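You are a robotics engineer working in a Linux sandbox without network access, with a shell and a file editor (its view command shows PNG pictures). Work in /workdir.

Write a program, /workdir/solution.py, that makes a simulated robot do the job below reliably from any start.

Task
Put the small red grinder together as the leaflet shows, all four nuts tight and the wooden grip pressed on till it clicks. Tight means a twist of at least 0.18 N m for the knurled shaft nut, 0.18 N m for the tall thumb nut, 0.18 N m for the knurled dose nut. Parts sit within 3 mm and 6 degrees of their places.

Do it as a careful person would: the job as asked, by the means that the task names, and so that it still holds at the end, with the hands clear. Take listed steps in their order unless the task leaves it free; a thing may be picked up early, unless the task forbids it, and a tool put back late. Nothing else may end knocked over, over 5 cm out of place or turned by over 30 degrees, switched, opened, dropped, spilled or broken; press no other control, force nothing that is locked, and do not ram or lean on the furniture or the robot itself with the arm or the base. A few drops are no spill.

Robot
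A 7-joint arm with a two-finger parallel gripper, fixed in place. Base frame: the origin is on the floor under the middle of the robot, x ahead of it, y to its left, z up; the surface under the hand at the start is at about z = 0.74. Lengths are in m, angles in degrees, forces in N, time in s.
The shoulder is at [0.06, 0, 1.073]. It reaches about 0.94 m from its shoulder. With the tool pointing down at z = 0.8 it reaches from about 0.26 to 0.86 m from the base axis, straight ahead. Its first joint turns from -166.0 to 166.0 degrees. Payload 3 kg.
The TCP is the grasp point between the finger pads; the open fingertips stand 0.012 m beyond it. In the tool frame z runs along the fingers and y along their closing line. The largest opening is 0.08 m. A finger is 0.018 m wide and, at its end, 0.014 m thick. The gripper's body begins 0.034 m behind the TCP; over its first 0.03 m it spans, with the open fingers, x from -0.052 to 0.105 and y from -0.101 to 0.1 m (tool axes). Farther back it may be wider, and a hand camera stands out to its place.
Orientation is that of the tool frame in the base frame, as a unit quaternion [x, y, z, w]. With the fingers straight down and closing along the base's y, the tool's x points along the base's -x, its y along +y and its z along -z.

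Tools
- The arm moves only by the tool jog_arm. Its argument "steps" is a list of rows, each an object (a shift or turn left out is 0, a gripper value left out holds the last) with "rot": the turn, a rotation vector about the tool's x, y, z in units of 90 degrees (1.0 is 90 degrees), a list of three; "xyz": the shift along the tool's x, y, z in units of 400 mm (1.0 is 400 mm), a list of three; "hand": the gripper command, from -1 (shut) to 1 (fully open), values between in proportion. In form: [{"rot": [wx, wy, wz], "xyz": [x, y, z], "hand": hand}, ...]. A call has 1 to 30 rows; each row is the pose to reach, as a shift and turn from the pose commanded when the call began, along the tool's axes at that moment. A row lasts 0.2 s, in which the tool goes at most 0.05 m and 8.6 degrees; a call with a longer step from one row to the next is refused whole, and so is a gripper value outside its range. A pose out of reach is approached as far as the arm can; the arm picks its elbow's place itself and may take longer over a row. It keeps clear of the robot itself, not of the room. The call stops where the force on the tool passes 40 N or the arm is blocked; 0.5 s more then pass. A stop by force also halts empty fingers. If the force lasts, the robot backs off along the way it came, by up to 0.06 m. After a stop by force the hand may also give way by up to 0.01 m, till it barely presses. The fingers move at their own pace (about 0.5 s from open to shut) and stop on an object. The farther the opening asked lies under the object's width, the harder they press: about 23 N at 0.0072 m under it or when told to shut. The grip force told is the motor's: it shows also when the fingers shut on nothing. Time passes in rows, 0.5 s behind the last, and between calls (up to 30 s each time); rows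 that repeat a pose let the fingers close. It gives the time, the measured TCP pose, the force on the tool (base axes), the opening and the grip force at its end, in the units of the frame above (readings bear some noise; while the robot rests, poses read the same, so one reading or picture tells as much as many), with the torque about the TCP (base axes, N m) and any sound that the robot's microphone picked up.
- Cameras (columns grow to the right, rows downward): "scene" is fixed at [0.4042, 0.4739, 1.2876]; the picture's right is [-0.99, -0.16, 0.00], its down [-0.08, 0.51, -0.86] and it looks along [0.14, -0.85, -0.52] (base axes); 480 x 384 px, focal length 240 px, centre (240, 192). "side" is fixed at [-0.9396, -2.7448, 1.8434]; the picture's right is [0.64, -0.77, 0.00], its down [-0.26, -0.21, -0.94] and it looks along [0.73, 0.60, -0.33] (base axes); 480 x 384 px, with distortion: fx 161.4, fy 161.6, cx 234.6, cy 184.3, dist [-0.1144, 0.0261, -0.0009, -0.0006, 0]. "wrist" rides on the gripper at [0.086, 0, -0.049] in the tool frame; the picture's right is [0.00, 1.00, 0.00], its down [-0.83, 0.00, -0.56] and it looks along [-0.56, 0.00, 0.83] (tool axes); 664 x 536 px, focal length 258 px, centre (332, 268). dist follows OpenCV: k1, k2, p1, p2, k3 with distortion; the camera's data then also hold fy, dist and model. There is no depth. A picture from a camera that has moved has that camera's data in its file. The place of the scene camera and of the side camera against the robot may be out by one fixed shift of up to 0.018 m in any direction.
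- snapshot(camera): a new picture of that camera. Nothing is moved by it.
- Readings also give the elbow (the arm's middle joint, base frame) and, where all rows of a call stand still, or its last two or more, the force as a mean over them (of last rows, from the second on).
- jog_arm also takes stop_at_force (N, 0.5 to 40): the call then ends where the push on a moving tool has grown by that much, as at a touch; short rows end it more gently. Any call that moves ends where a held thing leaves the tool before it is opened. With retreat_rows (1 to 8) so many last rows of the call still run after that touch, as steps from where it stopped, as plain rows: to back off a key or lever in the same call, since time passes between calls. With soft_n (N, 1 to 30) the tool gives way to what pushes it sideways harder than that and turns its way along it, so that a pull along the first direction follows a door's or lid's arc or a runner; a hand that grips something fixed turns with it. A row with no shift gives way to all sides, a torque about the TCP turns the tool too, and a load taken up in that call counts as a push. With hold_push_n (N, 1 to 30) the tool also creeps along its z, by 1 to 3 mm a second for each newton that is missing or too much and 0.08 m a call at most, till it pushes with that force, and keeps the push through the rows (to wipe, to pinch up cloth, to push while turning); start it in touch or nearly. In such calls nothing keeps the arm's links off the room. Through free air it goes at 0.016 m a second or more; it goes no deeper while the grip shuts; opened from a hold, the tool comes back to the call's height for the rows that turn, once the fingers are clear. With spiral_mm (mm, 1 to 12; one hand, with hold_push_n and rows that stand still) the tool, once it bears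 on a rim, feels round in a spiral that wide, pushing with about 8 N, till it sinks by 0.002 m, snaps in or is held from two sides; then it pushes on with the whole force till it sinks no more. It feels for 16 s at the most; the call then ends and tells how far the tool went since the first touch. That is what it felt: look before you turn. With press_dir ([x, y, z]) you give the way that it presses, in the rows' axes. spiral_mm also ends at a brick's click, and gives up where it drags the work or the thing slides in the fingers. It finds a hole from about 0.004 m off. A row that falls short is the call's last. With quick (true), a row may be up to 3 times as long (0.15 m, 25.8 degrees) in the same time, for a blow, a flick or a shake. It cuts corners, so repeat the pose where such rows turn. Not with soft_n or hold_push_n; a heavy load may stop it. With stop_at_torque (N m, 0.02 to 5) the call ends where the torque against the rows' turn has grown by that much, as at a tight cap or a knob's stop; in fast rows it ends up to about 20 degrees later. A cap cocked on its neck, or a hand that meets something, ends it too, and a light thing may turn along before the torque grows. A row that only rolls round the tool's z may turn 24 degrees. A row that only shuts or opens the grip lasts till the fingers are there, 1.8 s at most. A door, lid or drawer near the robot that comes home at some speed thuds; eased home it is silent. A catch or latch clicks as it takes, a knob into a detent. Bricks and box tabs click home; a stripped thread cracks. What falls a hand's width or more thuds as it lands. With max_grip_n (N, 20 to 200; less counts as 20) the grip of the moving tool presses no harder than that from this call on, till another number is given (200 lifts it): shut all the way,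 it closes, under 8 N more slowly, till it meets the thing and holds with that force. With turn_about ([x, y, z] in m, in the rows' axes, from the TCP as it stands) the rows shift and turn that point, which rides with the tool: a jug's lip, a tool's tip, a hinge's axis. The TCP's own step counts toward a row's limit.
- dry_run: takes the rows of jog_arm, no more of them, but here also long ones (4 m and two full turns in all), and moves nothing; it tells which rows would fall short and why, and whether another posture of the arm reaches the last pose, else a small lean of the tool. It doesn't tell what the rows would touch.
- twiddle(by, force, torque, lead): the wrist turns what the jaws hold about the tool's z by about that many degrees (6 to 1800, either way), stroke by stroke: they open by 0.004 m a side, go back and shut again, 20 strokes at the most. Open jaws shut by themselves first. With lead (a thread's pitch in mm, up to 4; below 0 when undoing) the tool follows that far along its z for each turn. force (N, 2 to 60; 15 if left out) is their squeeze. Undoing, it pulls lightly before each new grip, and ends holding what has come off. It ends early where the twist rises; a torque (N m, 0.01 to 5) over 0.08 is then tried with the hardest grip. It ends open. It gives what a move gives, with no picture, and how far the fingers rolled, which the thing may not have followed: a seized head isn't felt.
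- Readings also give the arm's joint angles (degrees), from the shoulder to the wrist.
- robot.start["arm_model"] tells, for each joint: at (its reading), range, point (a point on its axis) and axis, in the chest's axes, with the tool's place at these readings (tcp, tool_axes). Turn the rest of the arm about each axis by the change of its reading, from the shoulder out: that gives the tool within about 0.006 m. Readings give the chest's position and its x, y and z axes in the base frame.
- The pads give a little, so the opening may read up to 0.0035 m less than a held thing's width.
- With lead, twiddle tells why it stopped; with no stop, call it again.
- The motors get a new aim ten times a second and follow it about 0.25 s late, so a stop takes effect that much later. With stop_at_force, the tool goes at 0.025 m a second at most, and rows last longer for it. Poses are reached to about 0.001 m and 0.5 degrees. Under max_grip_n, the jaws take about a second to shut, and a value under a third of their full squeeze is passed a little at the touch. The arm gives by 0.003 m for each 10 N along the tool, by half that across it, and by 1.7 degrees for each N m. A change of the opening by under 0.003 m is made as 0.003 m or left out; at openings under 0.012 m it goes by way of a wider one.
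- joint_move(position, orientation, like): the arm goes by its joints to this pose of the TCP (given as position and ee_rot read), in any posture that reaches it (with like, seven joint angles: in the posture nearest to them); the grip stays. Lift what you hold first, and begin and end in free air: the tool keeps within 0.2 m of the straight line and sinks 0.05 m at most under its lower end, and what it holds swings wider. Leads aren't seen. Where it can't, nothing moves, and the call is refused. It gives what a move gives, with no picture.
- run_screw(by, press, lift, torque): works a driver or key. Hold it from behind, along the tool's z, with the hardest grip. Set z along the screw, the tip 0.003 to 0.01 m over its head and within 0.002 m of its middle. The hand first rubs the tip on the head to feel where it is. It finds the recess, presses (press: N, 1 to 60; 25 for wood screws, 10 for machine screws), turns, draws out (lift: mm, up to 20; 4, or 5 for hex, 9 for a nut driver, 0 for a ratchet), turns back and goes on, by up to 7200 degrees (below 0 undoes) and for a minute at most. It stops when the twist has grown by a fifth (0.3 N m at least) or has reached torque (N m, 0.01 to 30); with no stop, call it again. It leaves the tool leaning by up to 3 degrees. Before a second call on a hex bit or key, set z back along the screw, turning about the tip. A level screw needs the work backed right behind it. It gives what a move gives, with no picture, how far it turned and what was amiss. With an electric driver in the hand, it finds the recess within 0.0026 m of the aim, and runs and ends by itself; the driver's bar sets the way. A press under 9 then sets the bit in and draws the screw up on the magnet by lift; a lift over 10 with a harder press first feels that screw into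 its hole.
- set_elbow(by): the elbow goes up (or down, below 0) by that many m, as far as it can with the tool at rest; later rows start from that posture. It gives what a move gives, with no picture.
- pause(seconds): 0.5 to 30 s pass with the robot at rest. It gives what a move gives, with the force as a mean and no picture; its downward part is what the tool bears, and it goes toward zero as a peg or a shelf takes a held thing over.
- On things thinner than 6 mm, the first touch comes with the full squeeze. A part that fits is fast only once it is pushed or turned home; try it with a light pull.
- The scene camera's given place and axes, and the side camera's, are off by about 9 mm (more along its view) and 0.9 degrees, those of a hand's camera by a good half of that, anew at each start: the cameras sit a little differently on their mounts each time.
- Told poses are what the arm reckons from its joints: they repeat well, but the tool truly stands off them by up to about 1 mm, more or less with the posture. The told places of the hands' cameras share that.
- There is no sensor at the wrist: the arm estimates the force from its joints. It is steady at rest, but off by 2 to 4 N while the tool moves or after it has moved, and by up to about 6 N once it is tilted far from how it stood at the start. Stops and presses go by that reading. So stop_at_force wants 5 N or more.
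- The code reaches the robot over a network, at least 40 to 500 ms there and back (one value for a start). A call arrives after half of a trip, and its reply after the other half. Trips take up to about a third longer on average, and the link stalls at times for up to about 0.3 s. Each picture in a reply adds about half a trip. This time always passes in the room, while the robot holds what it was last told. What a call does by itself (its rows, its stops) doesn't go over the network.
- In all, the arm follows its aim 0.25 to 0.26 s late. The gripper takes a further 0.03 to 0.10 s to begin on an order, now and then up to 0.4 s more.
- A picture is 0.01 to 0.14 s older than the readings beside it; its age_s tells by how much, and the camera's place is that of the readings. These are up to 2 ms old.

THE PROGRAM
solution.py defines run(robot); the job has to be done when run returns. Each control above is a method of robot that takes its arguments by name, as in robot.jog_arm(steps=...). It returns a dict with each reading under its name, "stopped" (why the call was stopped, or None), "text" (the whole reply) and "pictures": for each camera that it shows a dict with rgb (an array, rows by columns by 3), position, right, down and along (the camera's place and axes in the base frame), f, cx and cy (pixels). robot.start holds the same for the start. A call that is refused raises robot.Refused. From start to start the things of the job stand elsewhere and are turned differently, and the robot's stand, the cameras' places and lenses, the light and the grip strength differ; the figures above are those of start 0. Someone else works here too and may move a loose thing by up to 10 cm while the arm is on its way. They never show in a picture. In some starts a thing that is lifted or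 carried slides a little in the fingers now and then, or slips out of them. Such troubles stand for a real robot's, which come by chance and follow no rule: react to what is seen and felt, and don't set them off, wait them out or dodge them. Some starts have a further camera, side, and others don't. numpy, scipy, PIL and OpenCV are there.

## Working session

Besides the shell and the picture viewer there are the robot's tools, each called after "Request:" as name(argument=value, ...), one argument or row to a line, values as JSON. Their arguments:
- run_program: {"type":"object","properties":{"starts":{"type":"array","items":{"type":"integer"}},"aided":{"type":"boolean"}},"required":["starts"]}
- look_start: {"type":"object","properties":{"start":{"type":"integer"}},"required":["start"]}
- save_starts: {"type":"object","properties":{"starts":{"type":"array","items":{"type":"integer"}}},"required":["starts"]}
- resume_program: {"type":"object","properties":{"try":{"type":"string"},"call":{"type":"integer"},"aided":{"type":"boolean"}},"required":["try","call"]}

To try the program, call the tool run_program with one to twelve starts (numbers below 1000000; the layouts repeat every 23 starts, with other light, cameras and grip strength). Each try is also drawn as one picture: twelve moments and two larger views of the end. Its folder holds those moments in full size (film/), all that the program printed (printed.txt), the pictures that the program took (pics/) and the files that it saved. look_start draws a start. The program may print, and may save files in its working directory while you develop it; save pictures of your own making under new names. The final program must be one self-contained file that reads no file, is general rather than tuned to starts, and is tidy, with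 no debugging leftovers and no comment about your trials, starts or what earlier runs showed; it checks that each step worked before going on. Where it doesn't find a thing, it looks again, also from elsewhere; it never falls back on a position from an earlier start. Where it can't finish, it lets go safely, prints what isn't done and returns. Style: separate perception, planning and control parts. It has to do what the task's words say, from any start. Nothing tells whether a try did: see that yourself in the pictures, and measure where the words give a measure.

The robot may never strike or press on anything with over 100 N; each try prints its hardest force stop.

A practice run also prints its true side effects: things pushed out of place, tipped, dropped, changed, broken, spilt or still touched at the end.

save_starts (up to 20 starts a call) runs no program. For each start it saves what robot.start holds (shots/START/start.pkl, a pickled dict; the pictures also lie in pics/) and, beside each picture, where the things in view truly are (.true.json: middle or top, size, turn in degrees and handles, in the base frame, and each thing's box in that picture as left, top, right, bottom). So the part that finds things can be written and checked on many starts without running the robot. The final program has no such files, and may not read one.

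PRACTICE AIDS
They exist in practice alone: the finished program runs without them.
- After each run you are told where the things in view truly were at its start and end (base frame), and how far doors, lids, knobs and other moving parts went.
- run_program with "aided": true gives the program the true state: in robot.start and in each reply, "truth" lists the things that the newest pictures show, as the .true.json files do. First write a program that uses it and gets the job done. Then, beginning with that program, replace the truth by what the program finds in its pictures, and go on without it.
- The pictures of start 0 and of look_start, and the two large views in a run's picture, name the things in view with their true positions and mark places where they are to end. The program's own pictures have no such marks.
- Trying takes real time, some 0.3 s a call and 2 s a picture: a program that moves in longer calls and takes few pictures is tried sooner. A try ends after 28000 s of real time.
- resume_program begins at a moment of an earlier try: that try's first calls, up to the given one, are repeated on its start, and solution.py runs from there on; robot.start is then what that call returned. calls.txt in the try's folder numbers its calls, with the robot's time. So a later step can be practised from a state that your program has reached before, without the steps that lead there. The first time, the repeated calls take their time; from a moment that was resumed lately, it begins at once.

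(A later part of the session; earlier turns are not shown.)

Request:
run_program(
  starts=[69,70,71,72,73,74],
  aided=true,
)

```text
start 69: the program ran to its end; ended at 2896 s after 1230 calls; force stops 0; side effects: deca star on the floor; picture: runs/017_start69/film.png
truly, at the start (base frame, m): burr carrier middle [0.608, -0.125, 0.747], turned 149.0 degrees; burr ring middle [0.589, 0.141, 0.744], turned 45.0 degrees; coil spring middle [0.636, -0.221, 0.747], turned 136.0 degrees; coil spring middle [0.673, 0.119, 0.747], turned -70.0 degrees; burr housing middle [0.786, 0.099, 0.765], turned -153.0 degrees; amber hopper middle [0.663, -0.304, 0.789], turned -133.0 degrees; finger guard middle [0.83, -0.152, 0.778], turned -142.0 degrees; large hopper lid middle [0.498, -0.509, 0.755], turned 138.0 degrees; doser star middle [0.447, -0.035, 0.75], turned 35.0 degrees; dose plate middle [0.332, -0.395, 0.747], turned -131.0 degrees; doser sweeper middle [0.143, -0.379, 0.746], turned -155.0 degrees; doser glass middle [0.322, -0.661, 0.779], turned 105.0 degrees; small doser lid middle [0.058, -0.482, 0.755], turned -107.0 degrees; grounds tray middle [0.258, -0.302, 0.748], turned -132.0 degrees; knurled shaft nut middle [0.788, -0.249, 0.747], turned 52.0 degrees; tall thumb nut middle [0.562, -0.184, 0.752], turned 13.0 degrees
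truly, at the end (base frame, m): burr housing middle [0.526, -0.287, 0.912], turned -135.0 degrees; amber hopper middle [0.141, -0.607, 0.789], turned -132.0 degrees; finger guard middle [0.83, -0.152, 0.778], turned -142.0 degrees; large hopper lid middle [0.498, -0.509, 0.755], turned 138.0 degrees; dose plate middle [0.332, -0.395, 0.747], turned -131.0 degrees; doser sweeper middle [0.143, -0.379, 0.746], turned -155.0 degrees; doser glass middle [0.322, -0.661, 0.779], turned 105.0 degrees; small doser lid middle [0.058, -0.482, 0.755], turned -107.0 degrees; grounds tray middle [0.258, -0.302, 0.748], turned -132.0 degrees; tall thumb nut middle [0.565, -0.248, 0.932], turned 31.0 degrees; tall thumb nut middle [0.489, -0.324, 0.932], turned 68.0 degrees; wooden lever grip middle [0.638, -0.033, 0.751], turned -37.0 degrees
not done doser star

start 70: the program ran to its end; ended at 2630 s after 1038 calls; force stops 0; side effects: none; picture: runs/017_start70/film.png
truly, at the start (base frame, m): burr carrier middle [0.497, 0.696, 0.747], turned -40.0 degrees; burr ring middle [0.309, 0.453, 0.744], turned 27.0 degrees; coil spring middle [0.09, 0.69, 0.751], turned 19.0 degrees; coil spring middle [0.227, 0.422, 0.761], turned -146.0 degrees; burr housing middle [0.229, 0.678, 0.765], turned -153.0 degrees; amber hopper middle [0.39, 0.554, 0.789], turned 46.0 degrees; finger guard middle [0.211, 0.818, 0.778], turned 54.0 degrees; large hopper lid middle [0.67, 0.395, 0.755], turned -46.0 degrees; doser star middle [0.54, 0.068, 0.75], turned 124.0 degrees; dose plate middle [0.565, 0.608, 0.747], turned 1.0 degrees; doser sweeper middle [0.596, 0.252, 0.746], turned -161.0 degrees; doser glass middle [0.742, 0.297, 0.779], turned -37.0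 degrees; small doser lid middle [0.681, 0.1, 0.755], turned -134.0 degrees; grounds tray middle [0.487, 0.183, 0.748], turned 137.0 degrees; knurled shaft nut middle [0.011, 0.626, 0.747], turned -139.0 degrees; tall thumb nut middle [0.107, 0.467, 0.753], turned 23.0 degrees
truly, at the end (base frame, m): burr carrier middle [0.498, 0.455, 0.892], turned -19.0 degrees; burr ring middle [0.499, 0.456, 0.897], turned 92.0 degrees; coil spring middle [0.537, 0.417, 0.896], turned -16.0 degrees; burr housing middle [0.499, 0.456, 0.912], turned -45.0 degrees; amber hopper middle [0.39, 0.554, 0.789], turned 46.0 degrees; finger guard middle [0.211, 0.818, 0.778], turned 54.0 degrees; large hopper lid middle [0.67, 0.395, 0.755], turned -46.0 degrees; doser star middle [0.419, 0.377, 0.85], turned -106.0 degrees; dose plate middle [0.419, 0.378, 0.867], turned 173.0 degrees; doser sweeper middle [0.419, 0.376, 0.88], turned 134.0 degrees; doser glass middle [0.418, 0.375, 0.879], turned -45.0 degrees; small doser lid middle [0.558, 0.31, 0.757], turned -43.0 degrees; grounds tray middle [0.487, 0.183, 0.748], turned 137.0 degrees; knurled shaft nut middle [0.499, 0.456, 0.909], turned -177.0 degrees; tall thumb nut middle [0.537, 0.418, 0.932], turned -10.0 degrees; tall thumb nut middle [0.46, 0.494, 0.932], turned -16.0 degrees
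not done small lid

start 71: the program ran to its end; ended at 601 s after 318 calls; force stops 0; side effects: none; picture: runs/017_start71/film.png
truly, at the start (base frame, m): burr carrier middle [0.465, 0.543, 0.747], turned -65.0 degrees; burr ring middle [0.179, 0.741, 0.744], turned 167.0 degrees; burr housing middle [0.067, 0.78, 0.765], turned 52.0 degrees; amber hopper middle [0.333, 0.612, 0.789], turned -111.0 degrees; finger guard middle [0.211, 0.531, 0.778], turned 122.0 degrees; large hopper lid middle [0.551, 0.385, 0.755], turned 54.0 degrees; doser star middle [0.413, 0.323, 0.75], turned -8.0 degrees; dose plate middle [0.503, 0.221, 0.747], turned 162.0 degrees; doser sweeper middle [0.562, 0.177, 0.746], turned 44.0 degrees; doser glass middle [0.638, 0.258, 0.779], turned -113.0 degrees; small doser lid middle [0.629, 0.051, 0.755], turned 68.0 degrees; grounds tray middle [0.345, 0.152, 0.748], turned -127.0 degrees; knurled shaft nut middle [0.16, 0.586, 0.747], turned 160.0 degrees; tall thumb nut middle [0.283, 0.707, 0.753], turned -1.0 degrees; tall thumb nut middle [0.104, 0.497, 0.759], turned 63.0 degrees; knurled dose nut middle [0.144, 0.329, 0.749], turned 5.0 degrees
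truly, at the end (base frame, m): burr carrier middle [0.358, 0.457, 0.892], turned 138.0 degrees; burr ring middle [0.357, 0.457, 0.897], turned 122.0 degrees; burr housing middle [0.067, 0.78, 0.765], turned 52.0 degrees; amber hopper middle [0.333, 0.612, 0.789], turned -111.0 degrees; finger guard middle [0.211, 0.531, 0.778], turned 122.0 degrees; large hopper lid middle [0.551, 0.385, 0.755], turned 54.0 degrees; doser star middle [0.413, 0.323, 0.75], turned -8.0 degrees; dose plate middle [0.503, 0.221, 0.747], turned 162.0 degrees; doser sweeper middle [0.562, 0.177, 0.746], turned 44.0 degrees; doser glass middle [0.638, 0.258, 0.779], turned -113.0 degrees; small doser lid middle [0.629, 0.051, 0.755], turned 68.0 degrees; grounds tray middle [0.345, 0.152, 0.748], turned -127.0 degrees; knurled shaft nut middle [0.309, 0.551, 0.754], turned -71.0 degrees; tall thumb nut middle [0.283, 0.707, 0.753], turned -1.0 degrees; knurled dose nut middle [0.144, 0.329, 0.749], turned 5.0 degrees; wooden lever grip middle [0.047, 0.622, 0.751], turned 44.0 degrees
not done shaft nut

start 72: the program ran to its end; ended at 1888 s after 763 calls; force stops 0; side effects: none; picture: runs/017_start72/film.png
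truly, at the start (base frame, m): burr carrier middle [0.624, 0.549, 0.747], turned -81.0 degrees; burr ring middle [0.695, 0.317, 0.744], turned 70.0 degrees; coil spring middle [0.707, 0.609, 0.751], turned 88.0 degrees; burr housing middle [0.555, 0.422, 0.765], turned -178.0 degrees; amber hopper middle [0.531, 0.312, 0.789], turned 179.0 degrees; finger guard middle [0.76, 0.477, 0.778], turned -52.0 degrees; large hopper lid middle [0.676, -0.038, 0.755], turned -61.0 degrees; doser star middle [0.772, 0.168, 0.75], turned 106.0 degrees; dose plate middle [0.528, -0.126, 0.747], turned 129.0 degrees; doser sweeper middle [0.525, -0.275, 0.746], turned 86.0 degrees; doser glass middle [0.668, -0.271, 0.779], turned -115.0 degrees; small doser lid middle [0.418, -0.292, 0.755], turned -139.0 degrees; grounds tray middle [0.475, 0.014, 0.748], turned 115.0 degrees; knurled shaft nut middle [0.45, 0.626, 0.747], turned 10.0 degrees; tall thumb nut middle [0.44, 0.584, 0.751], turned -81.0 degrees; tall thumb nut middle [0.705, 0.391, 0.753], turned 107.0 degrees
truly, at the end (base frame, m): burr ring middle [0.625, 0.17, 0.897], turned -20.0 degrees; burr housing middle [0.625, 0.169, 0.912], turned -90.0 degrees; amber hopper middle [0.54, 0.466, 0.789], turned 179.0 degrees; finger guard middle [0.76, 0.477, 0.778], turned -52.0 degrees; large hopper lid middle [0.676, -0.038, 0.755], turned -61.0 degrees; doser star middle [0.513, 0.17, 0.85], turned -30.0 degrees; dose plate middle [0.584, 0.041, 0.747], turned -170.0 degrees; doser sweeper middle [0.525, -0.275, 0.746], turned 86.0 degrees; doser glass middle [0.668, -0.271, 0.779], turned -115.0 degrees; small doser lid middle [0.418, -0.292, 0.755], turned -139.0 degrees; grounds tray middle [0.494, 0.012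, 0.748], turned 114.0 degrees; knurled shaft nut middle [0.625, 0.17, 0.909], turned -24.0 degrees; tall thumb nut middle [0.625, 0.116, 0.932], turned -22.0 degrees; tall thumb nut middle [0.625, 0.224, 0.932], turned 59.0 degrees; wooden lever grip middle [0.54, 0.613, 0.751], turned -111.0 degrees; leaflet middle [0.928, -0.18, 0.873], turned -96.0 degrees
not done dose plate

start 73: the program ran to its end; ended at 1286 s after 546 calls; force stops 0; side effects: deca bell on the floor; picture: runs/017_start73/film.png
truly, at the start (base frame, m): burr carrier middle [0.294, 0.534, 0.747], turned -133.0 degrees; burr ring middle [-0.055, 0.674, 0.744], turned -1.0 degrees; coil spring middle [0.165, 0.703, 0.751], turned 121.0 degrees; coil spring middle [0.221, 0.734, 0.751], turned 178.0 degrees; burr housing middle [0.181, 0.605, 0.765], turned -117.0 degrees; amber hopper middle [0.494, 0.578, 0.789], turned 104.0 degrees; finger guard middle [0.4, 0.686, 0.778], turned -53.0 degrees; large hopper lid middle [0.568, 0.347, 0.755], turned 36.0 degrees; doser star middle [0.477, 0.279, 0.75], turned -45.0 degrees; dose plate middle [0.619, 0.226, 0.747], turned -61.0 degrees; doser sweeper middle [0.523, 0.164, 0.746], turned 65.0 degrees; doser glass middle [0.726, 0.175, 0.779], turned 136.0 degrees; small doser lid middle [0.675, -0.001, 0.755], turned 33.0 degrees; grounds tray middle [0.41, 0.194, 0.748], turned -47.0 degrees; knurled shaft nut middle [0.302, 0.74, 0.747], turned 37.0 degrees; tall thumb nut middle [0.015, 0.62, 0.753], turned 174.0 degrees
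truly, at the end (base frame, m): burr carrier middle [0.426, 0.456, 0.892], turned -111.0 degrees; burr ring middle [0.428, 0.455, 0.897], turned -55.0 degrees; amber hopper middle [0.494, 0.578, 0.789], turned 104.0 degrees; finger guard middle [0.4, 0.686, 0.778], turned -53.0 degrees; large hopper lid middle [0.568, 0.347, 0.755], turned 36.0 degrees; doser star middle [0.477, 0.279, 0.75], turned -45.0 degrees; dose plate middle [0.619, 0.226, 0.747], turned -61.0 degrees; doser sweeper middle [0.523, 0.164, 0.746], turned 65.0 degrees; doser glass middle [0.726, 0.175, 0.779], turned 136.0 degrees; small doser lid middle [0.675, -0.001, 0.755], turned 33.0 degrees; grounds tray middle [0.41, 0.194, 0.748], turned -47.0 degrees; knurled shaft nut middle [0.428, 0.456, 0.909], turned 18.0 degrees; tall thumb nut middle [0.015, 0.62, 0.753], turned 174.0 degrees; tall thumb nut middle [0.181, 0.382, 0.753], turned 96.0 degrees; knurled dose nut middle [0.608, 0.119, 0.749], turned -120.0 degrees; wooden lever grip middle [0.29, 0.449, 0.751], turned -16.0 degrees
not done burr housing

start 74: the program ran to its end; ended at 1617 s after 811 calls; force stops 0; side effects: none; picture: runs/017_start74/film.png
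truly, at the start (base frame, m): burr carrier middle [0.207, 0.34, 0.747], turned -10.0 degrees; burr ring middle [0.519, 0.561, 0.744], turned 136.0 degrees; coil spring middle [0.088, 0.813, 0.751], turned 177.0 degrees; burr housing middle [0.157, 0.7, 0.765], turned 94.0 degrees; amber hopper middle [0.349, 0.554, 0.79], turned 141.0 degrees; finger guard middle [0.381, 0.741, 0.778], turned -5.0 degrees; large hopper lid middle [0.592, 0.374, 0.755], turned 152.0 degrees; doser star middle [0.502, 0.255, 0.75], turned -62.0 degrees; dose plate middle [0.566, 0.18, 0.747], turned -56.0 degrees; doser sweeper middle [0.824, 0.221, 0.746], turned -70.0 degrees; doser glass middle [0.725, 0.277, 0.779], turned 148.0 degrees; small doser lid middle [0.691, 0.022, 0.755], turned -140.0 degrees; grounds tray middle [0.435, 0.15, 0.748], turned -45.0 degrees; knurled shaft nut middle [-0.053, 0.694, 0.747], turned 3.0 degrees; tall thumb nut middle [0.047, 0.655, 0.753], turned 40.0 degrees; tall thumb nut middle [0.211, 0.51, 0.753], turned 134.0 degrees
truly, at the end (base frame, m): burr carrier middle [0.422, 0.426, 0.905], turned 63.0 degrees; burr ring middle [0.519, 0.561, 0.744], turned 136.0 degrees; coil spring middle [0.088, 0.813, 0.751], turned 177.0 degrees; burr housing middle [0.157, 0.7, 0.765], turned 94.0 degrees; amber hopper middle [0.349, 0.554, 0.79], turned 141.0 degrees; finger guard middle [0.381, 0.741, 0.778], turned -5.0 degrees; large hopper lid middle [0.592, 0.374, 0.755], turned 152.0 degrees; doser star middle [0.502, 0.255, 0.75], turned -62.0 degrees; dose plate middle [0.566, 0.18, 0.747], turned -56.0 degrees; doser sweeper middle [0.824, 0.221, 0.746], turned -70.0 degrees; doser glass middle [0.725, 0.277, 0.779], turned 148.0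 degrees; small doser lid middle [0.691, 0.022, 0.755], turned -140.0 degrees; grounds tray middle [0.435, 0.15, 0.748], turned -45.0 degrees; knurled shaft nut middle [-0.053, 0.694, 0.747], turned 3.0 degrees; tall thumb nut middle [0.047, 0.655, 0.753], turned 40.0 degrees; tall thumb nut middle [0.211, 0.51, 0.753], turned 134.0 degrees
not done burr carrier
```

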